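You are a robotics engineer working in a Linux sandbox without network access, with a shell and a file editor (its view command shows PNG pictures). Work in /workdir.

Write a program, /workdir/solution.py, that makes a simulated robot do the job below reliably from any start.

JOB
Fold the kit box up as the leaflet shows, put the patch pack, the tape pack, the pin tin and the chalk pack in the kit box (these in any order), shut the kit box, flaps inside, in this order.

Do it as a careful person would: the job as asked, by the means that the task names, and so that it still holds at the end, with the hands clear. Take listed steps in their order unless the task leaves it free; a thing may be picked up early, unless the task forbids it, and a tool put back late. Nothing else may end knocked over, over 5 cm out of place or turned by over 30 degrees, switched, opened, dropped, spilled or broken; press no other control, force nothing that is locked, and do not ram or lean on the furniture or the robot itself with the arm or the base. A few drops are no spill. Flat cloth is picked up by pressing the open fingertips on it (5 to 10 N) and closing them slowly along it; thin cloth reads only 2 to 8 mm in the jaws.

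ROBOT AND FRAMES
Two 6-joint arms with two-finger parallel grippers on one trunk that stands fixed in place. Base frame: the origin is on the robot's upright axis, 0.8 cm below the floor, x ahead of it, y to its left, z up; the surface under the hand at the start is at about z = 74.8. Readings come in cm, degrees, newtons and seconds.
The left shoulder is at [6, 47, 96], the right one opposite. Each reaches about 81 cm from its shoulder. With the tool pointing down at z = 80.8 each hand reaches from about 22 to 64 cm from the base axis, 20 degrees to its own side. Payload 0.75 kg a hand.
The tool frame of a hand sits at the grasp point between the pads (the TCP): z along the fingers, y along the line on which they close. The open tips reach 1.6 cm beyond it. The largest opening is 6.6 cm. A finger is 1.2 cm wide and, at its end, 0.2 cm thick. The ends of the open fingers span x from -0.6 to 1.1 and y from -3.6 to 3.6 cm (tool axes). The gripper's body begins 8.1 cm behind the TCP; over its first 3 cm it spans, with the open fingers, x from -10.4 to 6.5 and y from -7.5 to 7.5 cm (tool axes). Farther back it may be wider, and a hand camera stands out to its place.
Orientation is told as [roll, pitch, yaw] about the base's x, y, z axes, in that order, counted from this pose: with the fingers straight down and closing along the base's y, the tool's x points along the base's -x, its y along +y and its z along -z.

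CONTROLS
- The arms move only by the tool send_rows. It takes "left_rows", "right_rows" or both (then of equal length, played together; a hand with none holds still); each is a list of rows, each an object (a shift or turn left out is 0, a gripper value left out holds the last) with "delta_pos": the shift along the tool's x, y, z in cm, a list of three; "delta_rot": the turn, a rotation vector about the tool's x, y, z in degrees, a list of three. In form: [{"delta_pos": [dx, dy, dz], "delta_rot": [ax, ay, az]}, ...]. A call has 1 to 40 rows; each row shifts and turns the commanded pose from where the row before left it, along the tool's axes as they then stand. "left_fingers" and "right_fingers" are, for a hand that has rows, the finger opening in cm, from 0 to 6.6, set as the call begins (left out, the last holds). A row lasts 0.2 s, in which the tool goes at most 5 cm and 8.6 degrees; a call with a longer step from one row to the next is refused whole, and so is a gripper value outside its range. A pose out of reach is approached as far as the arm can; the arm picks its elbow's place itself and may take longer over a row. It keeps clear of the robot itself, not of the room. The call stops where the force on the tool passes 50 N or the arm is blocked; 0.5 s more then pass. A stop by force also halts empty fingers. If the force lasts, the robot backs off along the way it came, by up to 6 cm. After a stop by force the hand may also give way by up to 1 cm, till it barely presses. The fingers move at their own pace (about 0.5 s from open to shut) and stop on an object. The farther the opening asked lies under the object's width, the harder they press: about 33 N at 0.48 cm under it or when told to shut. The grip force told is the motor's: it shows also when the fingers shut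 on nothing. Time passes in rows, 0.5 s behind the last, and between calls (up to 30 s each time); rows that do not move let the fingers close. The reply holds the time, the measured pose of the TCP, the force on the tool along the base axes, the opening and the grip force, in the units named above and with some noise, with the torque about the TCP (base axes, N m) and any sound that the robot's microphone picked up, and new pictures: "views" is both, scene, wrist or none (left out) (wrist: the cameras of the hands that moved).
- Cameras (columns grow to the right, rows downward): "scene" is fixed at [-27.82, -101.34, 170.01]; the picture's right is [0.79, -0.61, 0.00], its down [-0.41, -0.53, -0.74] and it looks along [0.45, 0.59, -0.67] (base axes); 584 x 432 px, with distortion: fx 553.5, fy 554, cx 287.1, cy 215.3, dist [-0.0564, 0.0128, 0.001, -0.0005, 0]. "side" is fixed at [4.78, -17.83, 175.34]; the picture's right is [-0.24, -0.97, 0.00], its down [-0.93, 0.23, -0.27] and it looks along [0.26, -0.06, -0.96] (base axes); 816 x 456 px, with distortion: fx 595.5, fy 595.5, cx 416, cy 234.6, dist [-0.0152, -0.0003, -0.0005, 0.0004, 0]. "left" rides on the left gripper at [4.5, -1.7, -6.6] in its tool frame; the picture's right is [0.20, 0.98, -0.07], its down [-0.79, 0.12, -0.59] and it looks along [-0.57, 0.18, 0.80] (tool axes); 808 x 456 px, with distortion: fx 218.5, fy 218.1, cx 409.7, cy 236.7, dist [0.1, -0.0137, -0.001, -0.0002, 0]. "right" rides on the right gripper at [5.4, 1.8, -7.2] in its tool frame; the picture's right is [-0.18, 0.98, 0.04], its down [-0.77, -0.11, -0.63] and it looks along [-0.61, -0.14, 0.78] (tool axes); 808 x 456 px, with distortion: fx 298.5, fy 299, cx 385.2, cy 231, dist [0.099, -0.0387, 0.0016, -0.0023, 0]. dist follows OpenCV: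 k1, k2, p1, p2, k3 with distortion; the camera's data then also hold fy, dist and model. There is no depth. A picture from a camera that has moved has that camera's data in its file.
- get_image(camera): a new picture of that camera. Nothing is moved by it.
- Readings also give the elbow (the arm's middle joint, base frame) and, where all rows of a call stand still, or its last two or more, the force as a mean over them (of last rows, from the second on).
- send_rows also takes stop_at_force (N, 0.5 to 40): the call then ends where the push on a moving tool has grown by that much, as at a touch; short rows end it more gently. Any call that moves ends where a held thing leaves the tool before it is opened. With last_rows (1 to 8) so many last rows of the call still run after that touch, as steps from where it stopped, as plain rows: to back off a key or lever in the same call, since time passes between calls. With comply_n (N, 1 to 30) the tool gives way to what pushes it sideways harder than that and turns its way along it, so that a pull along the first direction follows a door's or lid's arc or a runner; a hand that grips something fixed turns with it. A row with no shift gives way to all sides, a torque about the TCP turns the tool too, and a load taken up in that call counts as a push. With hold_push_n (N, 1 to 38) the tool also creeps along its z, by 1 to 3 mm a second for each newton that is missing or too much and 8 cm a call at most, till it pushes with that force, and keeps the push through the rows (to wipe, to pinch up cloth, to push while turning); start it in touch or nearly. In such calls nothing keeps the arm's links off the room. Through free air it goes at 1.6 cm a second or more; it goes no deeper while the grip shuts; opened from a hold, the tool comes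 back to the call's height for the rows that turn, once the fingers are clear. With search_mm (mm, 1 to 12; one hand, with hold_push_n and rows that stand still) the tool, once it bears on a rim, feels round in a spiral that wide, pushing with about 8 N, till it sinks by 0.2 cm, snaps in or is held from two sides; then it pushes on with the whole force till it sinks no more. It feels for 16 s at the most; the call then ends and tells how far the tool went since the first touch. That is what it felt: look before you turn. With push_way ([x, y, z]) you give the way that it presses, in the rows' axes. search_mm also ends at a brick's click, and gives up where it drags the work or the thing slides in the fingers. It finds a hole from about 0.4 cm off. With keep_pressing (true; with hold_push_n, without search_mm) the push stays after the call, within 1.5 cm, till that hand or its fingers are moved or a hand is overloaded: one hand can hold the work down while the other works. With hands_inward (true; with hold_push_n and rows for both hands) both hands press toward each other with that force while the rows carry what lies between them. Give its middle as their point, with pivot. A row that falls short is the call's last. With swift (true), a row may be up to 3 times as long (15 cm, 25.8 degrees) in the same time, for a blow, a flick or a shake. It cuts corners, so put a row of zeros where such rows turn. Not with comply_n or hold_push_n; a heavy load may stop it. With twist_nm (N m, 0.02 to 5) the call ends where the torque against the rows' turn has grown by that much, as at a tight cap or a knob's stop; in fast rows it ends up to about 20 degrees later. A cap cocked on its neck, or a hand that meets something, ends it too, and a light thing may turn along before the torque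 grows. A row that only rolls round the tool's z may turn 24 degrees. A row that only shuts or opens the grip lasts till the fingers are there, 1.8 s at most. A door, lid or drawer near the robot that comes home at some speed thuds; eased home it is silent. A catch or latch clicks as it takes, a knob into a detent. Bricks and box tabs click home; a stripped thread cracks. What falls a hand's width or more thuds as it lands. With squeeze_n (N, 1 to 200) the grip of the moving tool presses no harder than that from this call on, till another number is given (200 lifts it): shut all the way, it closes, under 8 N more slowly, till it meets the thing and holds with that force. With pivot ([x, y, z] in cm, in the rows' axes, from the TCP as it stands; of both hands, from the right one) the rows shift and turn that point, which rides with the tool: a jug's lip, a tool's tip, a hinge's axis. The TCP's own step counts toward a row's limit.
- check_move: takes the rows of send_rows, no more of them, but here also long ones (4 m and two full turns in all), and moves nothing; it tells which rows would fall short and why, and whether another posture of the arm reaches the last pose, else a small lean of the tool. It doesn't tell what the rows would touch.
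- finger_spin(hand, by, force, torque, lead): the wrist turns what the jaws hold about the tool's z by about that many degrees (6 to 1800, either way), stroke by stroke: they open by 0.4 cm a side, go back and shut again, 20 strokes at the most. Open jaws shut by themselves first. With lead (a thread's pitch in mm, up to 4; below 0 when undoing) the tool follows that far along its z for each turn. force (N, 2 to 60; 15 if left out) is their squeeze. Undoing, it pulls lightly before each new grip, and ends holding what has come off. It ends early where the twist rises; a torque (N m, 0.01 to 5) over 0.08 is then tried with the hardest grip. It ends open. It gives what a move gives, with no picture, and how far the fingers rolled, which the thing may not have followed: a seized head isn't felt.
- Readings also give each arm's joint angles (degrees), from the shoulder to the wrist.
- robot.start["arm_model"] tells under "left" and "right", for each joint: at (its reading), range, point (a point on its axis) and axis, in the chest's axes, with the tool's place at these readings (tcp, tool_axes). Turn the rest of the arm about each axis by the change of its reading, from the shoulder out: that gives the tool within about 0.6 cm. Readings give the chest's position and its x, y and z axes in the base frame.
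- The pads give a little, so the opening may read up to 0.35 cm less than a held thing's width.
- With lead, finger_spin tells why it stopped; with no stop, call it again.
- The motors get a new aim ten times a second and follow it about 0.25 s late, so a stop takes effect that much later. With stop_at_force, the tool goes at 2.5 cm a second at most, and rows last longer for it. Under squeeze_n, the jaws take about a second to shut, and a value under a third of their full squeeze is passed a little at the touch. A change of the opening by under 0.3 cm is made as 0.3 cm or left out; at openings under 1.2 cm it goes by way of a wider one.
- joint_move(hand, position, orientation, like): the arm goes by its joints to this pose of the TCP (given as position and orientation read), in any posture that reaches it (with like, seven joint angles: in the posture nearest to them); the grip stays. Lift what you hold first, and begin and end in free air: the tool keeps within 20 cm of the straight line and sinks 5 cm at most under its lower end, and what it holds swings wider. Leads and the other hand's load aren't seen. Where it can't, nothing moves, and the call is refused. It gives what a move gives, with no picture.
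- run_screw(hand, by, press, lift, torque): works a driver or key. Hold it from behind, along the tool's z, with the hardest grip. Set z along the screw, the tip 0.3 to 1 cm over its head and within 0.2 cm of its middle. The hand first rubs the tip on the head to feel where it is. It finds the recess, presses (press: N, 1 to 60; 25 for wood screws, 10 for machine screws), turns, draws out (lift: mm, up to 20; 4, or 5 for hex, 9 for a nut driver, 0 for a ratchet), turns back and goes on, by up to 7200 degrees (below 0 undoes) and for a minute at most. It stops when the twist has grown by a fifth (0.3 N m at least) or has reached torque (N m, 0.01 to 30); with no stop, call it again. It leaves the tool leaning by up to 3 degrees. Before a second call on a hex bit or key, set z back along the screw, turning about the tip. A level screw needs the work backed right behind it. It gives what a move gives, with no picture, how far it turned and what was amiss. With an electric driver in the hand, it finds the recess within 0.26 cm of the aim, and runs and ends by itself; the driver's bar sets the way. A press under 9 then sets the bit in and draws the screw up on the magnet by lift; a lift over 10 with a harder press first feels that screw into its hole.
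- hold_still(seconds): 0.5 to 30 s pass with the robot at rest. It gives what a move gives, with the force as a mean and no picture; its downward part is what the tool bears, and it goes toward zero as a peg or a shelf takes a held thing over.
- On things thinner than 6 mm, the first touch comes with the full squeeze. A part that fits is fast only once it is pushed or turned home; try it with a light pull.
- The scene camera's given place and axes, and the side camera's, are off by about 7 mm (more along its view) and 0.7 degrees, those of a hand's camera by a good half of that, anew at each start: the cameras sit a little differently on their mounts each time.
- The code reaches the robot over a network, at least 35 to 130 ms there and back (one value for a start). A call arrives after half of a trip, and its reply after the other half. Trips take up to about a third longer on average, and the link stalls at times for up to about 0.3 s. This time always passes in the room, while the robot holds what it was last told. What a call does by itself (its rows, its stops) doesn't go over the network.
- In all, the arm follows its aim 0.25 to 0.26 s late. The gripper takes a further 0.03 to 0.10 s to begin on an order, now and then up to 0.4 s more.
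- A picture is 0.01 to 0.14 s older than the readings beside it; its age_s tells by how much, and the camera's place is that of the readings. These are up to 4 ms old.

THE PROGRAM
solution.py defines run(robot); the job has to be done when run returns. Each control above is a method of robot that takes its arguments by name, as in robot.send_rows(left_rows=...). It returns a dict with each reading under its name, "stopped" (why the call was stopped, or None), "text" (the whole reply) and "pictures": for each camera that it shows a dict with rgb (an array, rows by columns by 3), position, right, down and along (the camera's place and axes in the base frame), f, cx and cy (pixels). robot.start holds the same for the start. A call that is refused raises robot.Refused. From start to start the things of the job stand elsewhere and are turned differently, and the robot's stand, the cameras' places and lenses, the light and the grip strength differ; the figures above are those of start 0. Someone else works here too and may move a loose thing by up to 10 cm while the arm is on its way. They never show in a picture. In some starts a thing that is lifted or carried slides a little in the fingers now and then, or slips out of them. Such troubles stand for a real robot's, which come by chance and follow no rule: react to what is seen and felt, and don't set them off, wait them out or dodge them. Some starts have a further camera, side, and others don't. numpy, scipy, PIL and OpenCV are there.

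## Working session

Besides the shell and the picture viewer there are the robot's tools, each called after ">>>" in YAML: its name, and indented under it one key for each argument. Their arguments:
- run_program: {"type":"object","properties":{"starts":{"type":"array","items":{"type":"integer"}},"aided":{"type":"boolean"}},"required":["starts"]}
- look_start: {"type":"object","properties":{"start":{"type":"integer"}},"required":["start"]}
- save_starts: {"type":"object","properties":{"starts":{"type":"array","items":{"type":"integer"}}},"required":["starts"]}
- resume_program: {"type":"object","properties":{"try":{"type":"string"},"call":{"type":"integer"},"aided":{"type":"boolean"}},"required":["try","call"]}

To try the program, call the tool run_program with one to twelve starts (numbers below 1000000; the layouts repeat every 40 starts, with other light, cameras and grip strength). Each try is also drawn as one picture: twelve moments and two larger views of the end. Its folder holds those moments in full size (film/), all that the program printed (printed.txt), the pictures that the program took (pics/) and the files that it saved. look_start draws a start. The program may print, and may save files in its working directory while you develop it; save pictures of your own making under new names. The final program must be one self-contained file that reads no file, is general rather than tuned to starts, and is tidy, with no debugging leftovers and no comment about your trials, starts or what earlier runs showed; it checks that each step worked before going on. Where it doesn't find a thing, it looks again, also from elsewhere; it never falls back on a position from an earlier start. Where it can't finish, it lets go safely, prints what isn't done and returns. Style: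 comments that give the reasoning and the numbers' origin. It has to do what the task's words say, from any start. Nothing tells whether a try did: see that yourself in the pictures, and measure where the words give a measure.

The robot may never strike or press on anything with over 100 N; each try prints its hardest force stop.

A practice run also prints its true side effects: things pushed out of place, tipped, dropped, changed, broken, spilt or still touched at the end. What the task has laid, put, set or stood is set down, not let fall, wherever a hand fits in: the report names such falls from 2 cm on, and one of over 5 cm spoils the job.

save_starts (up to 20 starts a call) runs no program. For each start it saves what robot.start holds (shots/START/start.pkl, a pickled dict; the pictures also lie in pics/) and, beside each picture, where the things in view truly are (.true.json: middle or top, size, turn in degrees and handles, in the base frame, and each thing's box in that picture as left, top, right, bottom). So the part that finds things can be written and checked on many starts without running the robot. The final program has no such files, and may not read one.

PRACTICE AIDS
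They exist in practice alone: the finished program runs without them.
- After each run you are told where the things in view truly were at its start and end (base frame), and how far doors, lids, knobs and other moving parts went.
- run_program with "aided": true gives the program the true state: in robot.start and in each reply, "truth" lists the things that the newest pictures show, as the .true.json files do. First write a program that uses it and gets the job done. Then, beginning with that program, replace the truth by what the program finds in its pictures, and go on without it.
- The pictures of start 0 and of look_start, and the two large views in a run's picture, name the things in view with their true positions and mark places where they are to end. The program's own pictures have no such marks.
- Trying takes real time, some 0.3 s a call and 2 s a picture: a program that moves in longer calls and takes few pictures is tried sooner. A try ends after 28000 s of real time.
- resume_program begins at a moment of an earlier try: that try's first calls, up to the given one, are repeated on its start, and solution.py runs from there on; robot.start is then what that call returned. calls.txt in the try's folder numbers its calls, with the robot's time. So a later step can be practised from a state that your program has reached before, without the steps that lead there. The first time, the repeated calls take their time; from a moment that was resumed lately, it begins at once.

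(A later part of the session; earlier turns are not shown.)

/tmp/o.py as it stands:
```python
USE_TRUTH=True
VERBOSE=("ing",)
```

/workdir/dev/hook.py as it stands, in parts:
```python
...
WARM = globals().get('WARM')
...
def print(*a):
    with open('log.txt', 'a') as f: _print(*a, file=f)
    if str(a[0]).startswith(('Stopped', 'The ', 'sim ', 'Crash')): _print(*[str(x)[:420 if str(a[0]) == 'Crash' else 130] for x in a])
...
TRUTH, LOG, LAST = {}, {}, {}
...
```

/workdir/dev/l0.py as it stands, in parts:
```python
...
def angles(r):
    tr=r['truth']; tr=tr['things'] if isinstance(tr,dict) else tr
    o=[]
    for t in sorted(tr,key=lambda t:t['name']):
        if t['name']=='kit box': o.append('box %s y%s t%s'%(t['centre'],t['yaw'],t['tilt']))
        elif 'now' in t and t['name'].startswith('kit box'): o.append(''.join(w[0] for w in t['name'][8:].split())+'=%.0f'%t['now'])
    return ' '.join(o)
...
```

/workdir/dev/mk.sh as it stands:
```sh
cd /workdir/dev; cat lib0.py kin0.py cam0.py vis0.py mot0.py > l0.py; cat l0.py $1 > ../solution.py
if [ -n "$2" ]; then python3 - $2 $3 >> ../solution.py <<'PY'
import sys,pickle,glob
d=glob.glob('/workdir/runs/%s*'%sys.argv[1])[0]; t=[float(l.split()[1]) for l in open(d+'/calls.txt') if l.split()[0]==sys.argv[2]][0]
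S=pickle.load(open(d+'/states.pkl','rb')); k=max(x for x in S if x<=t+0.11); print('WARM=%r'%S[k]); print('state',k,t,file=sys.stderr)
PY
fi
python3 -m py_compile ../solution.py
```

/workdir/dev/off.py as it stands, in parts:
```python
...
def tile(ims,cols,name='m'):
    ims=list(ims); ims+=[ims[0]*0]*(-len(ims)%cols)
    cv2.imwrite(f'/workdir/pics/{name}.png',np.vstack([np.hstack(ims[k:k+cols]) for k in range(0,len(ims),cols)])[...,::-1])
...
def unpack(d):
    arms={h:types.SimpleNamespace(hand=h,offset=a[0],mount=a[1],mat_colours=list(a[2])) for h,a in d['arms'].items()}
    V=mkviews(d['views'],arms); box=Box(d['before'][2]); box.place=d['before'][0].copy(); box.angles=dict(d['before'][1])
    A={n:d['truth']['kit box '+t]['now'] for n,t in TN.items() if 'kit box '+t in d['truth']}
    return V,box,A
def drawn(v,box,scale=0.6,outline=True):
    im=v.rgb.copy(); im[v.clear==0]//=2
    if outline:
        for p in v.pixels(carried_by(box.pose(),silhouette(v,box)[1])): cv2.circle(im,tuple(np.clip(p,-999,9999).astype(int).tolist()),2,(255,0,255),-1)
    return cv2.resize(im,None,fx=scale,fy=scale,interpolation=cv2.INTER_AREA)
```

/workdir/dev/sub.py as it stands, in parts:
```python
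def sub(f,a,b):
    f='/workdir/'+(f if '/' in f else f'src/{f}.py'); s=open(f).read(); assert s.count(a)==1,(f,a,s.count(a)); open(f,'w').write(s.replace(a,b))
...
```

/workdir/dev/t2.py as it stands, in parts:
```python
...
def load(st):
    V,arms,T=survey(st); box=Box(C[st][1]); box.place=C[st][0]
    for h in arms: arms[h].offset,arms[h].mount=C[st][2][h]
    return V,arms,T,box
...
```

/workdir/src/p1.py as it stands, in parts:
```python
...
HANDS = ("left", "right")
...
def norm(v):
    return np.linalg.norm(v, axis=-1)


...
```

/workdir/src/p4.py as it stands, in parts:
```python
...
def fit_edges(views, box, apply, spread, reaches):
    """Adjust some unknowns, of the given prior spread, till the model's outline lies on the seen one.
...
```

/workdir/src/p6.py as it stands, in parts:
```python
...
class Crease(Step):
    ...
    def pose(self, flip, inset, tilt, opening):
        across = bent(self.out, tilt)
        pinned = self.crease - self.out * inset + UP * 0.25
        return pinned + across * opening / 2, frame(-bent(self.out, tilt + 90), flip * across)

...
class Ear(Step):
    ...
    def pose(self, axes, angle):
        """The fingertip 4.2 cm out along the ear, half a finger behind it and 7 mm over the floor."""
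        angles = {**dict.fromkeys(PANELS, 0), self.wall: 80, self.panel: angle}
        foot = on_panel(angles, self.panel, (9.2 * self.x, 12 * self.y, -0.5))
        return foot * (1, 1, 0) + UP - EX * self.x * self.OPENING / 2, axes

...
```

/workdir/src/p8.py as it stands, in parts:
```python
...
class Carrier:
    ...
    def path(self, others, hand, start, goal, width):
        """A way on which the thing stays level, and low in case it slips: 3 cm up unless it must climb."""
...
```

```bash
cd /workdir && cat src/p9.py dev/hook.py dev/t6.py dev/off.py dev/t5.py dev/warm.py dev/dry.sh dev/lg.sh src/mk.sh dev/sub.py
```

```text
# ---------------------------------------------------------------- the job

# The leaflet's order. The sides stop at 135 degrees and the inner wall at 125; the wings are
# left springy so that they will grip the side walls; the tuck flap has to end past square.
STEPS = [
    Crease("far side", 0, peak=137, least=74), Crease("near side", 0, peak=137, least=74),
    Crease("inner", 0, peak=130, least=67),
    Ear("far", "back"), Ear("near", "back"), Ear("far", "front"), Ear("near", "front"),
    LiftFront(), RollFront(),
    Crease("near wing", -22.7, peak=105, least=50), Crease("far wing", -22.7, peak=105, least=50),
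    Crease("tuck", 0, peak=172, least=96), RaiseLid(),
    # Front row first: its things are held along Y, where the back row would be in the fingers' way.
    Pack("tape pack", (-2.75, 2.9, 0)), Pack("pin tin", (4.5, 2.6, 0)),
    Pack("patch pack", (-3.0, -3.0, 0)), Pack("chalk pack", (3.7, -3.3, 90)),
    WingsIn(), Shut()]

# Fingertip x and y, tilt and heading of views that cover both arms' reach, from above the leaflet's top.
OVERVIEW = {"left": ((27, 5, 0, -10), (38, 12, 18, -20), (40, 30, 18, 0), (27, 33, 0, 10)),
            "right": ((27, -10, 0, 10), (38, -15, 18, 0), (40, -45, 12, -15), (27, -55, 0, -15), (27, -33, 0, 0))}


class Job:
    """Goes through the steps, with a look at the box after each."""

    def __init__(self, robot):
        self.drive, self.scene = Drive(robot), Scene()
        self.box, self.pilot = self.scene.box, Pilot(self.drive, self.scene)
        self.planner = None
        self.left_to_do = list(STEPS)

    # ---- what the steps are made of

    def move(self, hand, *poses, **options):
        self.drive.move(hand, *map(self.box.to_world, poses), **options)

    def approach(self, hand, pose, fingers, height=None):
        """Go above a pose, clear of the walls, and make sure that the box is still where it was."""
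        above = shifted(pose, UP * (height or 9 - pose[0][2]))
        view = self.pilot.view_from(hand, self.box.to_world(above), fingers)
        self.pilot.at_work.add(hand)
        if was_moved(view, self.box):
            raise Setback("the box was moved")

    def press(self, hand, pose, fingers, newtons):
        self.approach(hand, pose, fingers)
        self.drive.press(hand, self.box.to_world(pose), newtons)

    def pinch(self, hand, pose, newtons):
        self.move(hand, shifted(pose, -pose[1][:, 2] * 4.5), pose)
        self.drive.settle(hand)
        self.drive.move(hand, fingers=0, squeeze_n=newtons, still=6)
        if self.drive.opening(hand) < 0.1:
            raise Setback(f"the {hand} hand shut on nothing")

    def let_go(self):
        """Open what grips and lift the working hands off; the one that pins the card comes last."""
        for hand in sorted(self.pilot.at_work, key=lambda h: self.drive.arms[h].force.any()):
            for _ in range(3):
                try:
                    if self.drive.opening(hand) > 0.1 and self.drive.reply[hand + "_gripper_force"] > 3:
                        self.drive.move(hand, fingers=self.drive.opening(hand) + 2, still=2)
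                    self.drive.rise(hand, max(2, self.box.table + 9 - self.drive.aim(hand)[0][2]))
                    break
                except Setback as setback:
                    print(f"  while letting go, {setback}")
        self.pilot.at_work.clear()

    # ---- looking

    def overview(self, shift=(0, 0, 0)):
        return [self.pilot.view_from(hand, (np.array([x, y, 110.0]) + shift, leaning(heading, tilt, heading)))
                for hand in HANDS for x, y, tilt, heading in OVERVIEW[hand]]

    def calibrated_views(self):
        """Find the blank and calibrate both arms on it; None if its outline does not fit them all."""
        for arm in self.drive.arms.values():
            arm.offset, arm.mount = np.zeros(6), camera_mount(self.drive.robot.start, arm.hand)
        self.scene.room, self.scene.things = None, {}
        views = self.overview()
        self.box.place = np.array([38.0, -15, 0])   # middle of the search: the right arm's half of the table
        search_place([view for view in views if view.arm.hand == "right"], self.box, 24, 60)
        calibrate(views, self.box, self.drive.arms.values())
        self.scene.map(views)
        near = UP * np.array([[10], [17], [24]])
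        for hand, y, count in (("right", -16, 3), ("right", 2, 7), ("left", 5, 8)):
            poses = self.pilot.viewpoints(hand, carried_by(self.box.pose(), EY * y)[0], near)
            views += [self.pilot.view_from(hand, pose) for pose in most_varied(hand, poses, count)]
        return views if calibrate(views, self.box, self.drive.arms.values()) > 0.55 else None

    def survey(self):
        """Calibrate, find the things, map the table and plan where to work."""
        views = self.calibrated_views() or self.calibrated_views()
        if not views:
            raise Setback("the flat blank was not found in the pictures")
        self.scene.find(views)
        for name in SIZES:
            if name not in self.scene.things:
                self.look_for(name)
        self.scene.map(views)
        self.planner = Planner(self.scene, STEPS)

    def views_of(self, target, hands):
        """A steep view of a point by each hand named, each from another side."""
        views, sights = [], []
        for hand in hands:
            arm = self.drive.arms[hand]
            above_fingertips = carried_by(arm.mount, np.array([0, -8.5, 27]))   # as the picture has it
            poses = self.pilot.viewpoints(hand, target, above_fingertips)
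            if poses:
                ways = np.array([unit(target - point - axes @ arm.mount[0]) for point, axes in poses])
                costs = np.array([norm(inverse(hand, pose)[0] - arm.q) for pose in poses])
                costs += 12 * np.maximum(0, ways[:, 2] + cos(35))
                costs += sum(15 * np.maximum(0, ways @ sight - cos(45)) for sight in sights)
                views.append(self.pilot.view_from(hand, poses[costs.argmin()]))
                sights.append(ways[costs.argmin()])
        return views

    def look(self, hands, creases):
        """Measure the box again: its place, and the creases that may have been bent."""
        cloud = folded_edges(self.box.angles)[0]
        middles = [cloud[EDGE_PANEL == list(PANELS).index(name)].mean(axis=0) for name in creases or ["floor"]]
        target = carried_by(self.box.pose(), 0.75 * np.mean(middles, axis=0))[0]
        views = self.views_of(target, (list(hands) * 2)[:2])
        if track(views, self.box, creases) < 0.45:
            views += self.views_of(target, HANDS)
            search_place(views, self.box, 13, 40)
            track(views, self.box, creases)
        return views

    def look_for(self, name):
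        """A thing is not where it was: look round that spot, then over the whole table."""
        last = self.scene.things.get(name)
        if last and self.scene.find(self.views_of(last.middle, HANDS), name, within=15):
            return
        if not any(self.scene.find(self.overview(shift), name) for shift in ((0, 0, 0), (2, 7, -3))):
            raise Setback(f"the {name} is nowhere to be seen")

    # ---- doing

    def make_ready(self, step):
        """Bring the box to its place for a step, after setting aside the things in its way."""
        places = self.planner.places(self.left_to_do)
        moving, lane = self.planner.moving(), np.linspace(self.box.place, places[0], 8)
        has_to_move = norm(places[0] - self.box.place) > 0
        for name, thing in sorted(self.scene.things.items(), key=lambda item: -item[1].middle[1]):
            if (has_to_move and moving.covers(lane, thing).any()
                    or step.peak and self.planner.options[step].covers(places[:1], thing).any()):
                print(f"  setting the {name} aside")
                set_aside(self, name, self.planner.needed_ground(self.left_to_do, places))
                self.let_go()
        if has_to_move:
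            print(f"  moving the box to {places[0].tolist()}")
            (grip,), _ = moving.best(lane)
            self.move_box(grip, lane)
            self.let_go()
            self.look([grip.hand], [])

    def move_box(self, grip, lane):
        hand, pose, drive = grip.hand, grip.poses[0], self.drive
        if grip.choice == "pinch":
            self.approach(hand, pose, 3.5)
            self.pinch(hand, pose, 25)
        else:
            self.press(hand, pose, OPEN, 14)
        path = []
        for self.box.place in lane:
            path.append(self.box.to_world(pose))
        if grip.choice == "pinch":   # 3 mm up, so that the soft arm never bears on the table
            drive.move(hand, *[shifted(p, UP * 0.3) for p in path], path[-1], step=1, degrees=3)
            return
        for goal in path[1:]:        # friction holds the soft arm back; aim ahead by as much
            drive.keep_push(hand, 14)
            drive.move(hand, shifted(goal, (drive.aim(hand)[0] - drive.at(hand)[0]) * (1, 1, 0)), step=0.6)
        drive.move(hand, path[-1])

    def carry_out(self, step):
        """Repeat a step till a look shows it done; each extra round is judged a little more mildly."""
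        for attempt in range(step.rounds + 4):
            hands, went_well = HANDS, False
            try:
                self.make_ready(step)
                parts, _ = self.planner.options[step].best(self.box.place)
                hands = [part.hand for part in parts]
                step.run(self, *parts)
                went_well = True
            except Setback as setback:
                print(f"  {setback}")
            if went_well:
                self.box.angles.update(step.result)
            if self.pilot.at_work or not went_well:
                self.let_go()
                self.look(hands, list(step.result))
            if step.shortfall(self.scene) <= 2 * max(0, attempt + 1 - step.rounds) and (went_well or step.result):
                return
        raise Setback(f"{step.name} did not succeed")

    def run(self):
        self.survey()
        while self.left_to_do:
            print(self.left_to_do[0].name)
            self.carry_out(self.left_to_do[0])
            self.left_to_do.pop(0)


def run(robot):
    job = Job(robot)
    try:
        job.run()
        print("The kit box is folded, packed and shut.")
    except (Setback, robot.Refused) as trouble:
        print(f"Stopped: {trouble}. Not done: {'; '.join(step.name for step in job.left_to_do)}.")
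    job.let_go()
    for hand in HANDS:
        try:
            job.pilot.park(hand)
        except Setback as setback:
            print(f"The {hand} hand stays where it is: {setback}.")


# ======== dev hook
import pickle, time, zlib, base64, os, traceback
np.set_printoptions(precision=1, suppress=True, linewidth=200)
USE_TRUTH = globals().get('USE_TRUTH', False)
VERBOSE = globals().get('VERBOSE', ())
WARM = globals().get('WARM')
STOP_AFTER = globals().get('STOP_AFTER')
_print = print
def print(*a):
    with open('log.txt', 'a') as f: _print(*a, file=f)
    if str(a[0]).startswith(('Stopped', 'The ', 'sim ', 'Crash')): _print(*[str(x)[:420 if str(a[0]) == 'Crash' else 130] for x in a])
TN = {'front': 'front wall', 'rim': 'wall top', 'inner': 'inner wall', 'back': 'back wall', 'lid': 'lid', 'tuck': 'lid flap'}
for a, b in (('far', 'left'), ('near', 'right')):
    TN.update({a + ' side': b + ' side', a + ' front ear': b + ' front ear', a + ' back ear': b + ' back ear', a + ' wing': b + ' lid wing'})
def short(n): return ''.join(w[0] for w in n.split()) if ' ' in n else n[:2]
TRUTH, LOG, LAST = {}, {}, {}
def true_angles(): return {n: TRUTH['kit box ' + t]['now'] for n, t in TN.items() if 'kit box ' + t in TRUTH}
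def dump(kind, data):
    with open('log.pkl', 'ab') as f: pickle.dump((kind, data), f)
def packed_views(views):
    return [dict({k: v for k, v in w.__dict__.items() if k in ('q', 'focal', 'centre')}, arm=w.arm.hand, rgb=cv2.imencode('.png', w.rgb)[1], clear=cv2.imencode('.png', w.clear)[1]) for w in views]
def arms_state(job): return {h: (a.offset, a.mount, list(a.mat_colours)) for h, a in job.drive.arms.items()}
_take = Drive.take
def take(self, reply):
    _take(self, reply); TRUTH.update({t['name']: dict(t, t=reply['t']) for t in reply.get('truth') or []})
    for l in reply['text'].split('\n'):
        if l.startswith('heard'): print('   [%d] %s' % (reply['t'], l))
Drive.take = take
def peek(job):
    if 'truth' in job.drive.robot.start or TRUTH:
        r = job.drive.robot.get_image(camera='side' if 'side' in LOG.get('cams', ()) else 'scene')
        TRUTH.update({t['name']: dict(t, t=job.drive.reply['t']) for t in r.get('truth') or []})
def changed():
    A = true_angles(); s = ' '.join('%s=%d' % (short(n), v) for n, v in A.items() if abs(v - LAST.get(n, 0)) > 2.5)
    LAST.update({n: v for n, v in A.items() if abs(v - LAST.get(n, 0)) > 2.5}); return s
_move, _wait = Drive.move_both, Drive.wait
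def report(d, tag, hands):
    job = LOG['job']
    if job.left_to_do and job.pilot.at_work and any(v in job.left_to_do[0].name for v in VERBOSE):
        peek(job); B = job.box.pose()[1]
        print('     ', tag, *['%s %s e%s F%s w%.2f/%d' % (h[0], job.box.to_box(d.at(h)[0]), (d.at(h)[0] - d.aim(h)[0]) @ B, np.round(np.array(d.reply[h + '_wrist_force']) @ B).astype(int), d.opening(h), d.reply[h + '_gripper_force']) for h in hands], changed())
def move_both(self, paths, *a, **k): _move(self, paths, *a, **k); LOG['hands'] = list(paths); report(self, 'm', paths)
def wait(self, s): _wait(self, s); report(self, 'w', LOG['hands'])
Drive.move_both, Drive.wait = move_both, wait
_track = track
def track(views, box, creases, *a):
    job = LOG['job']; peek(job); before = (box.place.copy(), dict(box.angles), box.table); A = true_angles()
    dump('look', dict(views=packed_views(views), arms=arms_state(job), before=before, creases=creases, args=a, truth=dict(TRUTH), t=job.drive.reply['t'], step=job.left_to_do[0].name if job.left_to_do else 'end', things={n: tuple(t) for n, t in job.scene.things.items()}))
    if USE_TRUTH:
        box.angles.update(A); share = _track(views, box, [])
    else: share = _track(views, box, creases, *a)
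    print('   [%d] look %.2f %s d%s' % (job.drive.reply['t'], share, box.place, box.place - before[0]), *['%s=%d%s' % (short(n), box.angles[n], '(%d)' % A[n] if n in A and not USE_TRUTH else '') for n in creases], '|', changed())
    return share
_find = Scene.find
def find(self, views, *a, **k):
    job = LOG['job']; before = {n: tuple(t) for n, t in self.things.items()}; r = _find(self, views, *a, **k)
    print('   find', a, k, r, *[(n[:2], t.middle[:2], round(t.heading), round(float(t.length), 1), round(float(t.width), 1), 'd', (t.middle - before[n][0])[:2] if n in before else None) for n, t in self.things.items() if a and n == a[0]])
    if 1: dump('find', dict(args=(a, k), views=packed_views(views), arms=arms_state(job), before=(self.box.place.copy(), dict(self.box.angles), self.box.table), things=before, truth=dict(TRUTH), t=job.drive.reply['t']))
    return r
Scene.find = find
_cal = calibrate
def calibrate(*a):
    r = _cal(*a); print('   calibrate %.2f' % r); return r
_was = was_moved
def was_moved(view, box):
    job = LOG['job']; dump('near', dict(views=packed_views([view]), arms=arms_state(job), before=(box.place.copy(), dict(box.angles), box.table), truth=dict(TRUTH), t=job.drive.reply['t'], step=job.left_to_do[0].name))
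    return _was(view, box)
def save_state(job):
    S = job.scene; room = dict(S.room.__dict__); room['distance'] = np.packbits(room['distance'] <= 0), room['distance'].shape
    dump('state', dict(t=job.drive.reply['t'], left=len(job.left_to_do), name=job.left_to_do[0].name, arms={h: a.__dict__ for h, a in job.drive.arms.items()}, box=S.box.__dict__, things={n: tuple(t) for n, t in S.things.items()}, packed={n: tuple(t) for n, t in S.packed.items()}, room=room, cams=LOG['cams'], reply={k: v for k, v in job.drive.reply.items() if k not in ('pictures', 'truth')}))
def load_scene(S, W):
    S.box.__dict__.update(W['box']); S.things = {n: Thing(*t) for n, t in W['things'].items()}
    S.packed = {n: Thing(*t) for n, t in W['packed'].items()}; S.room = Room.__new__(Room); S.room.__dict__.update(W['room']); bits, shape = S.room.distance; solid = np.unpackbits(bits)[:np.prod(shape)].reshape(shape) > 0
    S.room.distance = np.float32(ndimage.distance_transform_edt(~solid) - ndimage.distance_transform_edt(solid))
_carry = Job.carry_out
def carry_out(self, step):
    save_state(self); _carry(self, step)
    if STOP_AFTER and STOP_AFTER in step.name: self.left_to_do.pop(0); save_state(self); raise SystemError('dev stop')
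Job.carry_out = carry_out
_init = Job.__init__
def init(self, robot):
    LOG['job'] = self; LOG['cams'] = list(robot.start.get('pictures') or ())
    if not WARM: return _init(self, robot)
    W = pickle.loads(zlib.decompress(base64.b64decode(WARM))); LOG['cams'] = W['cams']
    Arm.__init__ = lambda s, hand, reply: s.__dict__.update({'shut': False, **W['arms'][hand]})
    _init(self, robot); self.drive.reply = W['reply']; load_scene(self.scene, W); self.left_to_do = STEPS[[s.name for s in STEPS].index(W['name']):]
    def survey(): self.planner = Planner(self.scene, self.left_to_do)
    self.survey = survey
Job.__init__ = init
_run = run
def run(robot):
    t0 = time.time()
    try: _run(robot)
    except SystemError as e: print(e)
    except Exception: print(traceback.format_exc()); print('Crash', traceback.format_exc()[-400:])
    print('sim %d real %d' % (LOG['job'].drive.reply['t'], time.time() - t0))
# tracker evaluation on logged looks: python3 dev/t6.py 'glob' [step substr]; both priors (success / unchanged)
exec(open('/workdir/dev/off.py').read())
from multiprocessing import Pool
cv2.setNumThreads(1)
BY={s.name:s for s in STEPS}
def one(run):
    out=[]; prev=None; last=None
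    for k,d in records(run):
        if k=='state': prev=dict(d['box']['angles'])
        if k!='look' or len(d['views'])>2: continue
        V,box,A=unpack(d); old=prev or dict(box.angles); prev={**box.angles,**A}
        if not d['creases'] or d['step'] not in BY or not any(x in d['step'] for x in sys.argv[2:] or ['']): continue
        st=BY[d['step']]; C=list(st.result); box.angles.update(A); box.angles.update(st.result); p0=box.place.copy(); t0=time.time()
        sh=track(V,box,C)
        fresh={n:d['truth']['kit box '+TN[n]]['t']>d['t']-6 for n in C if n in A}
        out.append((run[2:3]+'_'+run.split('start')[1],int(d['t']),d['step'],sh,{n:(box.angles[n],A[n],fresh[n]) for n in C if n in A},box.place-p0,time.time()-t0))
    return out
runs=sorted(os.path.basename(p) for g in sys.argv[1].split(',') for p in glob.glob('/workdir/runs/'+g))
R=sum(Pool(2).map(one,runs,1),[]); E={}
for r in R:
    for n,(a,b,f) in r[4].items():
        if f: E.setdefault((r[2].split()[0][:4],n.split()[-1]),[]).append((a-b,f'{r[0]}@{r[1]}:{a:.0f}/{b:.0f}'))
for k,v in E.items():
    e=np.array([x[0] for x in v]); print(*k,len(e),'med %.1f'%np.median(e),'p80 %.1f'%np.percentile(abs(e),80),'bad',sum(abs(e)>6),*[x[1] for x in v if abs(x[0])>6][:6])
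print('share',np.percentile([r[3] for r in R],[0,5,20,50]),'time',np.percentile([r[6] for r in R],[50,100]),[(r[0],r[1],round(r[3],2)) for r in R if r[3]<.45][:8])
# offline helpers: load src + pickled views
import pickle,types,sys,glob,time,os
for p in '123456789':
    if os.path.exists(f'/workdir/src/p{p}.py'): exec(compile(open(f'/workdir/src/p{p}.py').read(),f'/workdir/src/p{p}.py','exec'))
np.set_printoptions(precision=2,suppress=True,linewidth=170)
def mkviews(D,arms):
    V=[]
    for d in D:
        v=View.__new__(View); v.__dict__.update(d); v.arm=arms[d['arm']]
        if v.rgb.ndim<3: v.rgb=cv2.imdecode(v.rgb,1); v.clear=cv2.imdecode(v.clear,0)
        v.note_mat()
        V.append(v)
    return V
def survey(st):
    D,M,T=pickle.load(open(f'/workdir/runs/044_start{st}/views.pkl','rb'))
    arms={h:types.SimpleNamespace(hand=h,offset=np.zeros(6),mount=M[h],mat_colours=[]) for h in HANDS}
    return mkviews(D,arms),arms,T
def tile(ims,cols,name='m'):
    ims=list(ims); ims+=[ims[0]*0]*(-len(ims)%cols)
    cv2.imwrite(f'/workdir/pics/{name}.png',np.vstack([np.hstack(ims[k:k+cols]) for k in range(0,len(ims),cols)])[...,::-1])
ST=(40,53,44,66,74,51)
_solve=Arm.solve
def solve(self,pose):
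    q,room=inverse(self.hand,pose)
    if room<-0.5: print('  REACH',np.degrees(q).round(),pose[0],[f.name for f in __import__('traceback').extract_stack()[-7:-2]])
    return _solve(self,pose)
Arm.solve=solve
_plan=Carrier.plan
def plan(self):
    p=_plan(self)
    if os.environ.get('V'): print(' plan',self.name,p.hand,p.pick[0],p.pick[1][:,2],p.target,round(p.strain,1))
    return p
Carrier.plan=plan
_travel=Pilot.travel
def travel(self,hand,pose,fingers=None):
    try: _travel(self,hand,pose,fingers)
    except Setback:
        for q in (self.drive.arms[hand].q,inverse(hand,pose)[0]):
            c,r=arm_spheres(hand,q,OPEN); S=self.scene; G=np.array([S.room.gap(c),S.card_and_things().query(c)[0],c[:,2]-S.box.table])-r
            print(' WAY',G.min(1),G.argmin(1),round(self.gap(hand,[q],OPEN),1),round(self.route(hand,pose,OPEN)[0],1))
        raise
Pilot.travel=travel
sys.path.insert(0,'/workdir/dev')
from warm import records
TN = {'front': 'front wall', 'rim': 'wall top', 'inner': 'inner wall', 'back': 'back wall', 'lid': 'lid', 'tuck': 'lid flap'}
for a, b in (('far', 'left'), ('near', 'right')):
    TN.update({a + ' side': b + ' side', a + ' front ear': b + ' front ear', a + ' back ear': b + ' back ear', a + ' wing': b + ' lid wing'})
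def short(n): return ''.join(w[0] for w in n.split()) if ' ' in n else n[:2]
def unpack(d):
    arms={h:types.SimpleNamespace(hand=h,offset=a[0],mount=a[1],mat_colours=list(a[2])) for h,a in d['arms'].items()}
    V=mkviews(d['views'],arms); box=Box(d['before'][2]); box.place=d['before'][0].copy(); box.angles=dict(d['before'][1])
    A={n:d['truth']['kit box '+t]['now'] for n,t in TN.items() if 'kit box '+t in d['truth']}
    return V,box,A
def drawn(v,box,scale=0.6,outline=True):
    im=v.rgb.copy(); im[v.clear==0]//=2
    if outline:
        for p in v.pixels(carried_by(box.pose(),silhouette(v,box)[1])): cv2.circle(im,tuple(np.clip(p,-999,9999).astype(int).tolist()),2,(255,0,255),-1)
    return cv2.resize(im,None,fx=scale,fy=scale,interpolation=cv2.INTER_AREA)
exec(open('/workdir/dev/off.py').read())
L=[d for k,d in records(sys.argv[1]) if k=='look' and any(abs(d['t']-int(t))<2 for t in sys.argv[2:])]
ims=[]
for d in L:
    V,box,A=unpack(d); box.angles.update(A); track(V,box,[]); ims+=[drawn(v,box,0.5) for v in V[:2]]
tile(ims,4)
# usage: python3 dev/warm.py RUN "step substring" ['VERBOSE=("x",)' ...]  -> writes /tmp/o.py, builds, prints call number
import sys, pickle, zlib, base64, os
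def records(run):
    with open(f'/workdir/runs/{run}/log.pkl','rb') as f:
        while True:
            try: yield pickle.load(f)
            except EOFError: return
if __name__=='__main__':
    run, name = sys.argv[1:3]
    W=[d for k,d in records(run) if k=='state' and name in d['name']][0]
    calls=[l.split() for l in open(f'/workdir/runs/{run}/calls.txt') if l[0].isdigit()]
    n=[int(c[0]) for c in calls if c[3]!='get_image' and float(c[1])<=W['t']+0.15][-1]
    open('/tmp/o.py','w').write('\n'.join(sys.argv[3:])+'\nWARM=%r\n'%base64.b64encode(zlib.compress(pickle.dumps(W),9)))
    os.system('sh /workdir/src/mk.sh /tmp/o.py dev/hook.py'); print(run,'call',n,'t',W['t'],W['name'])
cd /workdir; (python3 dev/dry2.py 40 53 44 > /tmp/a.txt 2>&1 & python3 dev/dry2.py 66 74 51 > /tmp/b.txt 2>&1; wait); cat /tmp/a.txt /tmp/b.txt | sed 's/setting the \([a-z]*\) [a-z]* aside; /\1 /g' | cut -c1-450
# sh dev/lg.sh RUN "from" "to"  -> compact log section
awk "/^$3/{if(p)exit} /^$2/{p=1} p" /workdir/runs/$1/log.txt | sed 's/^ *//; s/  */ /g; s/\[ /[/g; s/ \]/]/g; s/-0\.\([] ]\)/0\1/g; s/\.\([] ]\)/\1/g; s/\([^0-9]\)0\./\1./g' | cut -c1-170
# usage: sh src/mk.sh [hook.py ...]
cd /workdir; cat src/p1.py src/p2.py src/p3.py src/p4.py src/p5.py src/p6.py src/p7.py src/p8.py src/p9.py "$@" > solution.py; python3 -m py_compile solution.py
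def sub(f,a,b):
    f='/workdir/'+(f if '/' in f else f'src/{f}.py'); s=open(f).read(); assert s.count(a)==1,(f,a,s.count(a)); open(f,'w').write(s.replace(a,b))
def between(f,a,b,new):
    f='/workdir/'+(f if '/' in f else f'src/{f}.py'); s=open(f).read(); assert s.count(a)==1,(f,a,s.count(a)); i=s.index(a); j=s.index(b,i+1) if b else len(s); open(f,'w').write(s[:i]+new+s[j:])
```

```bash
cd /workdir && time sh dev/dry.sh; ls runs | tail -20; du -sh runs; df -h /workdir | tail -1
```

```text
40 669 calls 1405 s cpu 26
   <fasi><nesi><thin><baea>pin tape chalk patch <baea><frea><frea><frwa>pin <frwa><newi><fawi><thtu><thli><tapa><piti><papa><chpa><wiin><thli>
53 605 calls 1278 s cpu 21
   <fasi>pin <nesi><thin><baea><baea><frea><frea><frwa><frwa><newi><fawi><thtu><thli><tapa><piti><papa><chpa><wiin><thli>
44 599 calls 1256 s cpu 23
   <fasi>tape <nesi><thin><baea>patch pin <baea><frea><frea><frwa><frwa><newi><fawi><thtu><thli><tapa><piti><papa><chpa><wiin><thli>
66 601 calls 1281 s cpu 22
   <fasi><nesi><thin><baea>patch tape <baea><frea><frea><frwa><frwa><newi><fawi><thtu><thli><tapa><piti><papa><chpa><wiin><thli>
74 615 calls 1297 s cpu 23
   <fasi><nesi><thin><baea>tape patch <baea><frea><frea><frwa><frwa><newi><fawi><thtu><thli><tapa><piti><papa><chpa><wiin><thli>
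51 621 calls 1328 s cpu 24
   <fasi>patch chalk <nesi><thin><baea><baea><frea><frea><frwa><frwa><newi><fawi><thtu><thli>pin <tapa><piti><papa><chpa><wiin><thli>
044_start75
045_start40
045_start44
045_start51
045_start66
046_start40
046_start44
046_start51
046_start66
047_start66
048_start66
049_start66
050_start105
050_start113
050_start43
050_start48
050_start57
050_start70
050_start80
050_start91
5.7G	runs
/dev/vda        252G  7.5G   74G  10% /
real	1m20.995s
user	2m34.054s
sys	0m2.950s
```

```bash
cd /workdir && cat > dev/warm.py <<'EOF'
# usage: python3 dev/warm.py RUN[,RUN..] "step substring" ['VERBOSE=("x",)' ...]  -> writes /tmp/o.py, builds, prints call numbers
import sys, pickle, zlib, base64, os
def records(run):
    with open(f'/workdir/runs/{run}/log.pkl','rb') as f:
        while True:
            try: yield pickle.load(f)
            except EOFError: return
if __name__=='__main__':
    all_=[]
    for run in sys.argv[1].split(','):
        run,_,name=run.partition(':'); name=name or sys.argv[2]
        W=[d for k,d in records(run) if k=='state' and name in d['name']][0]; all_.append(W)
        calls=[l.split() for l in open(f'/workdir/runs/{run}/calls.txt') if l[0].isdigit()]
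        n=[int(c[0]) for c in calls if c[3]!='get_image' and float(c[1])<=W['t']+0.15][-1]
        print(run,'call',n,'t',W['t'],W['name'])
    open('/tmp/o.py','w').write('\n'.join(sys.argv[3:])+'\nWARM=%r\n'%base64.b64encode(zlib.compress(pickle.dumps(all_),9)))
    os.system('sh /workdir/src/mk.sh /tmp/o.py dev/hook.py')
EOF
python3 - <<'EOF'
import sys; sys.path.insert(0,'/workdir/dev')
from sub import *
sub('dev/hook.py',"W = pickle.loads(zlib.decompress(base64.b64decode(WARM))); LOG","W = min(pickle.loads(zlib.decompress(base64.b64decode(WARM))), key=lambda w: sum(norm(np.subtract(w['reply'][h + '_position'], robot.start[h + '_position'])) for h in HANDS)); LOG")
EOF
python3 dev/warm.py 050_start105,050_start43,050_start113,050_start57 locking USE_TRUTH=True 'VERBOSE=("ing",)' 'STOP_AFTER="locking"'
```

```text
050_start105 call 747 t 1065.3 locking the front wall
050_start43 call 827 t 1117.5 locking the front wall
050_start113 call 768 t 1131.8 locking the front wall
050_start57 call 850 t 1199.2 locking the front wall
```

>>> resume_program:
  try: "050_start105"
  call: 747
  aided: true

```text
start 105: the program ran to its end; ended at 1283 s after 202 calls; force stops 0; side effects: none; picture: runs/051_start105/film.png
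truly, at the start (base frame, cm): kit box middle [34.7, -14.5, 75.0], turned 137.0 degrees; patch pack middle [46.3, 10.3, 75.9], turned 153.0 degrees; kit box inside top [34.6, -14.7, 75.2], turned 137.0 degrees; tape pack middle [55.6, 6.2, 75.8], turned 79.0 degrees; pin tin middle [37.0, 9.5, 75.9], turned -46.0 degrees; chalk pack middle [36.9, 28.3, 75.8], turned -27.0 degrees; kit box right side middle [26.4, -6.8, 75.0], turned to -0.0 degrees (shut 90.0, open 0.0); kit box right back ear middle [19.1, -14.7, 75.0], turned to 0.0 degrees (shut 90.0, open 0.0); kit box right front ear middle [33.7, 1.0, 75.0], turned to -0.0 degrees (shut 90.0, open 0.0); kit box back wall middle [27.3, -22.5, 75.0], turned to -0.0 degrees (shut 90.0, open 0.0); kit box front wall middle [42.0, -6.6, 75.0], turned to -0.0 degrees (shut 90.0, open 0.0); kit box wall top middle [44.1, -4.4, 75.0], turned to -0.0 degrees (shut 90.0, open 0.0); kit box inner wall middle [46.1, -2.3, 75.0], turned to -0.0 degrees (shut 90.0, open 0.0); kit box left side middle [43.0, -22.2, 75.0], turned to -0.0 degrees (shut 90.0, open 0.0); kit box right lid wing middle [12.6, -23.3, 75.0], turned to 0.0 degrees (shut 90.0, open 0.0); kit box lid middle [20.3, -30.0, 75.0], turned to -0.0 degrees (shut 90.0, open 0.0)
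truly, at the end (base frame, cm): kit box middle [37.5, 0.9, 75.0], turned -179.0 degrees; patch pack middle [36.6, 59.5, 75.9], turned 0.0 degrees; kit box inside top [37.5, 0.7, 75.2], turned -179.0 degrees; tape pack middle [55.6, 6.2, 75.8], turned 79.0 degrees; pin tin middle [38.7, 37.6, 75.9], turned -91.0 degrees; chalk pack middle [36.9, 28.3, 75.8], turned -27.0 degrees; kit box wall top middle [37.3, 8.7, 80.4], turned to 79.0 degrees (shut 90.0, open 0.0); kit box right side middle [28.8, 0.7, 77.7], turned to 88.8 degrees (shut 90.0, open 0.0); kit box front wall middle [37.3, 9.0, 77.7], turned to 89.6 degrees (shut 90.0, open 0.0); kit box inner wall middle [37.3, 8.3, 77.8], turned to 100.1 degrees (shut 90.0, open 0.0); kit box right front ear middle [31.5, 8.6, 77.7], turned to 89.6 degrees (shut 90.0, open 0.0); kit box right back ear middle [31.9, -7.0, 77.7], turned to 92.2 degrees (shut 90.0, open 0.0); kit box left back ear middle [43.4, -6.6, 77.7], turned to 94.8 degrees (shut 90.0, open 0.0); kit box left side middle [46.2, 1.0, 77.7], turned to 88.8 degrees (shut 90.0, open 0.0); kit box back wall middle [37.7, -10.0, 75.0], turned to 0.0 degrees (shut 90.0, open 0.0); side wall middle [54.0, 29.2, 81.1], turned -101.0 degrees
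truly, parts that move: kit box right side turns from 90 (shut) to 0 (open) degrees: -0 at the start, -0 to 138.6 on the way, 88.8 at the end; kit box right back ear turns from 90 (shut) to 0 (open) degrees: 0 at the start, -8.2 to 155.2 on the way, 92.2 at the end; kit box right front ear turns from 90 (shut) to 0 (open) degrees: -0 at the start, -8.2 to 160.9 on the way, 89.6 at the end; kit box back wall turns from 90 (shut) to 0 (open) degrees: -0 at the start, -0.6 to 0.2 on the way, 0 at the end; kit box front wall turns from 90 (shut) to 0 (open) degrees: -0 at the start, -0.1 to 91.3 on the way, 89.6 at the end; kit box wall top turns from 90 (shut) to 0 (open) degrees: -0 at the start, -0 to 80.7 on the way, 79 at the end; kit box inner wall turns from 90 (shut) to 0 (open) degrees: -0 at the start, -0 to 129.5 on the way, 100.1 at the end; kit box left side turns from 90 (shut) to 0 (open) degrees: -0 at the start, -0 to 141 on the way, 88.8 at the end
sim 1282 real 274
```

```bash
cd /workdir && sh dev/lg.sh 051_start105 locking zzz
```

```text
locking the front wall
m r [0 -3.5 1.2] e[0 0 -.1] F[1 1 2] w.00/16 fr=30 in=61 fs=83 ffe=95 fbe=95 ns=82 nfe=95 nbe=92
m r [0 -3.6 .6] e[0 -.1 0] F[-1 -2 2] w.00/16 
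m r [0 -3.6 .4] e[0 -.1 -.2] F[-2 -3 14] w.00/16 
m r [0 -3.6 .4] e[0 -.1 -.2] F[-2 -2 18] w.00/15 
m r [0 -3.6 .4] e[0 -.1 -.2] F[-3 -3 20] w.00/15 
m l [2.1 13.3 9.2] e[.1 .1 -.1] F[-2 3 0] w6.59/0 
m l [2.2 6.3 7.3] e[.2 .4 -.3] F[-4 6 2] w6.59/0 fr=85
m l [2.2 6.3 7.3] e[.2 .4 -.3] F[-1 4 -2] w6.59/0 
w l [2.2 6.3 7.3] e[.2 .3 -.3] F[-1 4 -2] w6.59/0 
m l [2 6.8 6.8] e[0 -.1 .1] F[0 1 3] w4.19/0 fs=81
m l [2.3 6.8 5.5] e[.3 .2 .1] F[-2 3 2] w4.58/0 in=76
m l [2.2 6.6 4.7] e[.2 .2 0] F[-3 2 2] w4.19/0 ri=5 in=95
m l [2.2 6.3 4.6] e[.2 -.2 .5] F[-3 3 5] w4.03/2 fr=89 nfe=102
m l [2.2 6.1 4.6] e[.2 -.4 .9] F[-4 5 11] w3.87/3 
w l [2.2 6.2 4.4] e[.2 -.3 .7] F[-1 1 6] w3.81/2 in=101 ns=85
w l [2.2 6.5 3.9] e[.2 0 .3] F[0 2 2] w3.74/0 in=111 ffe=89 nfe=94
m l [2.2 6.5 3.5] e[.2 -.1 .4] F[-3 3 5] w3.26/0 ri=10 in=118 fs=83 nfe=91
m l [2.1 6.7 2.9] e[.1 -.2 .4] F[1 -3 6] w2.72/1 ri=14 in=128 fs=86
m l [1.8 7 1.6] e[-.2 -.1 -.1] F[4 -6 1] w2.46/1 ri=30 in=125 ns=87
m l [1.8 7.4 1.5] e[-.2 -.1 -.2] F[4 -6 -1] w1.73/6 ri=40
m l [1.8 7.8 1.5] e[-.2 -.1 -.2] F[3 -5 1] w.83/14 ri=58 in=120
m r [-.3 -3.5 9.4] e[-.3 0 -.1] F[1 -1 -4] w.00/16 
m r [-6.2 7.7 8.9] e[.1 -.1 -.1] F[-2 -6 0] w.00/16 
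m r [-6.3 7.8 6.9] e[0 0 .1] F[0 1 1] w.00/16 
m r [-6.2 7.8 6] e[.1 0 -.1] F[1 0 2] w.00/15 
m r [-6.5 7.2 4.8] e[-.2 -.6 -1.3] F[0 1 0] w.00/15 
m r [-6.6 6.9 4] e[-.3 -.9 -2.1] F[0 0 5] w.00/16 
m r [-6.5 6.8 3.9] e[-.2 -1 -2.2] F[2 2 10] w.00/15 
m r [-6.5 6.8 3.8] e[-.2 -1 -2.3] F[1 0 14] w.00/16 
m r [-6.3 6.7 3.6] e[0 -1.1 -2.5] F[2 -1 17] w.00/16 
w r [-6.3 6.6 3.6] e[0 -1.2 -2.5] F[2 -1 15] w.00/16 
m r [-6.3 6.5 3.5] e[0 -1.3 -2.6] F[2 -1 21] w.00/15 
w r [-6.3 6.5 3.4] e[0 -1.3 -2.7] F[2 -2 20] w.00/15 
m r [-6.1 6.3 3.2] e[.2 -1.5 -2.9] F[3 0 24] w.00/16 
w r [-6.1 6.3 3.2] e[.2 -1.5 -2.9] F[3 -1 23] w.00/15 
m r [-6.1 6.2 3.1] e[.2 -1.6 -3] F[5 1 29] w.00/15 
w r [-6.1 6.1 3] e[.2 -1.7 -3.1] F[4 1 28] w.00/15 
m r [-6 5.9 2.8] e[.3 -1.9 -3.3] F[6 1 32] w.00/16 
w r [-5.9 5.9 2.7] e[.4 -1.9 -3.4] F[5 1 32] w.00/15 
m r [-5.9 5.9 2.7] e[.4 -1.9 -3.4] F[4 1 32] w.00/16 
w r [-5.8 5.8 2.6] e[.5 -2 -3.5] F[5 1 31] w.00/15 
m r [-5.8 5.8 2.6] e[.5 -2 -3.5] F[5 1 31] w.00/16 
w r [-5.8 5.8 2.6] e[.5 -2 -3.5] F[5 2 32] w.00/15 
m r [-6.3 8.3 10.7] e[0 .5 1.6] F[0 2 -2] w.00/16 
m r [-6.3 7.8 10.4] e[0 .3 1.4] F[-1 -1 0] w.00/15 
m r [-6.3 7.4 6.9] e[0 -.1 .1] F[0 1 1] w.00/16 
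m r [-6.4 7.5 6] e[-.1 0 -.1] F[0 1 2] w.00/16 
m r [-6.6 7 4.8] e[-.3 -.5 -1.3] F[1 1 1] w.00/16 
m r [-6.8 6.5 4] e[-.5 -1 -2.1] F[1 -2 4] w.00/15 
m r [-6.6 6.4 3.8] e[-.3 -1.1 -2.3] F[2 1 12] w.00/16 
m r [-6.5 6.4 3.7] e[-.2 -1.1 -2.4] F[2 -3 13] w.00/16 
m r [-6.3 6.2 3.5] e[0 -1.3 -2.6] F[3 0 16] w.00/15 
w r [-6.3 6.1 3.5] e[0 -1.4 -2.6] F[2 -1 16] w.00/16 
m r [-6.3 6.1 3.4] e[0 -1.4 -2.7] F[1 2 20] w.00/15 
w r [-6.2 6 3.3] e[.1 -1.5 -2.8] F[3 1 20] w.00/16 
m r [-6.2 6 3.3] e[.1 -1.5 -2.8] F[3 2 24] w.00/15 
w r [-6.2 5.9 3.2] e[.1 -1.6 -2.9] F[4 2 24] w.00/16 
m r [-6.1 5.8 3.1] e[.2 -1.7 -3] F[4 1 29] w.00/15 
w r [-6.1 5.8 3] e[.2 -1.7 -3.1] F[5 1 28] w.00/15 
m r [-6 5.6 2.8] e[.3 -1.9 -3.3] F[5 0 32] w.00/16 
w r [-5.9 5.5 2.7] e[.4 -2 -3.4] F[5 0 32] w.00/15 
m r [-5.9 5.5 2.7] e[.4 -2 -3.4] F[5 1 33] w.00/15 
w r [-5.9 5.5 2.6] e[.4 -2 -3.5] F[5 2 32] w.00/16 
m r [-5.9 5.4 2.6] e[.4 -2.1 -3.5] F[5 2 31] w.00/16 
w r [-5.9 5.4 2.6] e[.4 -2.1 -3.5] F[5 2 31] w.00/15 
m r [-6.1 7.9 10.5] e[.2 .4 1.4] F[0 1 -2] w.00/16 
m r [-6.4 8.4 9.1] e[-.1 .3 .1] F[-1 -1 1] w.00/16 
m r [-6.5 8.1 6.8] e[-.2 0 0] F[-1 1 1] w.00/16 
m r [-6.4 7.9 5.9] e[-.1 -.2 -.2] F[0 -2 2] w.00/15 
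m r [-6.4 8 5.8] e[-.1 -.1 -.3] F[0 -2 10] w.00/15 
m r [-6.4 8 5.8] e[-.1 -.1 -.3] F[-1 -1 12] w.00/16 
m r [-6.3 8 5.8] e[0 -.1 -.3] F[-2 -4 16] w.00/16 
m r [-6.3 8 5.8] e[0 -.1 -.3] F[-1 -2 19] w.00/16 
w r [-6.3 8.1 5.8] e[0 0 -.3] F[0 -1 17] w.00/15 
m r [-6.3 8.1 5.8] e[0 0 -.3] F[-1 -4 24] w.00/16 
w r [-6.3 8.1 5.8] e[0 0 -.3] F[-1 -5 23] w.00/16 
m r [-6.3 8 5.8] e[0 -.1 -.3] F[-2 -6 25] w.00/15 
w r [-6.3 8 5.8] e[0 -.1 -.3] F[-1 -5 25] w.00/16 
m r [-6.3 8 5.8] e[0 -.1 -.3] F[-2 -4 29] w.00/16 ri=61 in=117
w r [-6.3 8 5.7] e[0 -.1 -.4] F[-1 -3 28] w.00/15 
m r [-6.3 8 5.6] e[0 -.1 -.5] F[1 -1 32] w.00/16 ri=78 in=102
[1253] heard: click, click
w r [-6.3 8 5.6] e[0 -.1 -.5] F[0 0 34] w.00/16 
m r [-6.3 8 5.6] e[0 -.1 -.5] F[1 -1 35] w.00/15 
w r [-6.3 8 5.6] e[0 -.1 -.5] F[0 -2 36] w.00/15 
m r [-6.3 7.9 5.5] e[0 -.2 -.6] F[0 -2 37] w.00/16 
w r [-6.3 7.9 5.5] e[0 -.2 -.6] F[0 -2 38] w.00/16 ri=80 in=99
m r [-6.3 8 9] e[0 -.1 -.1] F[1 0 -3] w.00/16 
m r [-6.3 8.1 11] e[0 0 -.1] F[0 0 -4] w.00/16 
m l [2 8.2 1.5] e[0 .3 -.2] F[0 0 -2] w2.85/0 
m l [2 8.1 8.8] e[0 .2 -.2] F[1 -1 -3] w2.85/0 
[1282] look .74 [38.2 .4 .7] d[.3 .4 -.1] fr=89 ri=79 in=100 fs=88 ns=88 ffe=89 nfe=89 | 
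dev stop
sim 1282 real 274
```

```bash
cd /workdir && cat > dev/t7.py <<'EOF'
# near views: refit place from the single view. python3 dev/t7.py RUN [step]
exec(open('/workdir/dev/off.py').read())
ims=[]
for k,d in records(sys.argv[1]):
    if k!='near' or not any(x in d['step'] for x in sys.argv[2:] or ['']): continue
    V,box,A=unpack(d); box.angles.update(A); p0=box.place.copy(); B=box.pose()[1]
    ims.append(drawn(V[0],box,0.8))
    def apply(x): box.place=p0+x
    sh=fit_edges(V,box,apply,np.array([.5,.5,1.5]),(4,3,2,1.3,.8,.6))
    print(int(d['t']),d['step'],V[0].arm.hand,round(sh,2),(box.place-p0)@B)
tile(ims[:4],2)
EOF
python3 dev/t7.py 051_start105
```

```text
1072 locking the front wall right 0.4 [ 0.02 -0.16 -1.3 ]
1082 locking the front wall left 0.72 [ 0.08 -0.03 -0.2 ]
1138 locking the front wall right 0.55 [ 0.32  0.39 -0.67]
1181 locking the front wall right 0.52 [0.26 0.29 0.14]
1224 locking the front wall right 0.49 [0.26 0.3  0.35]
```

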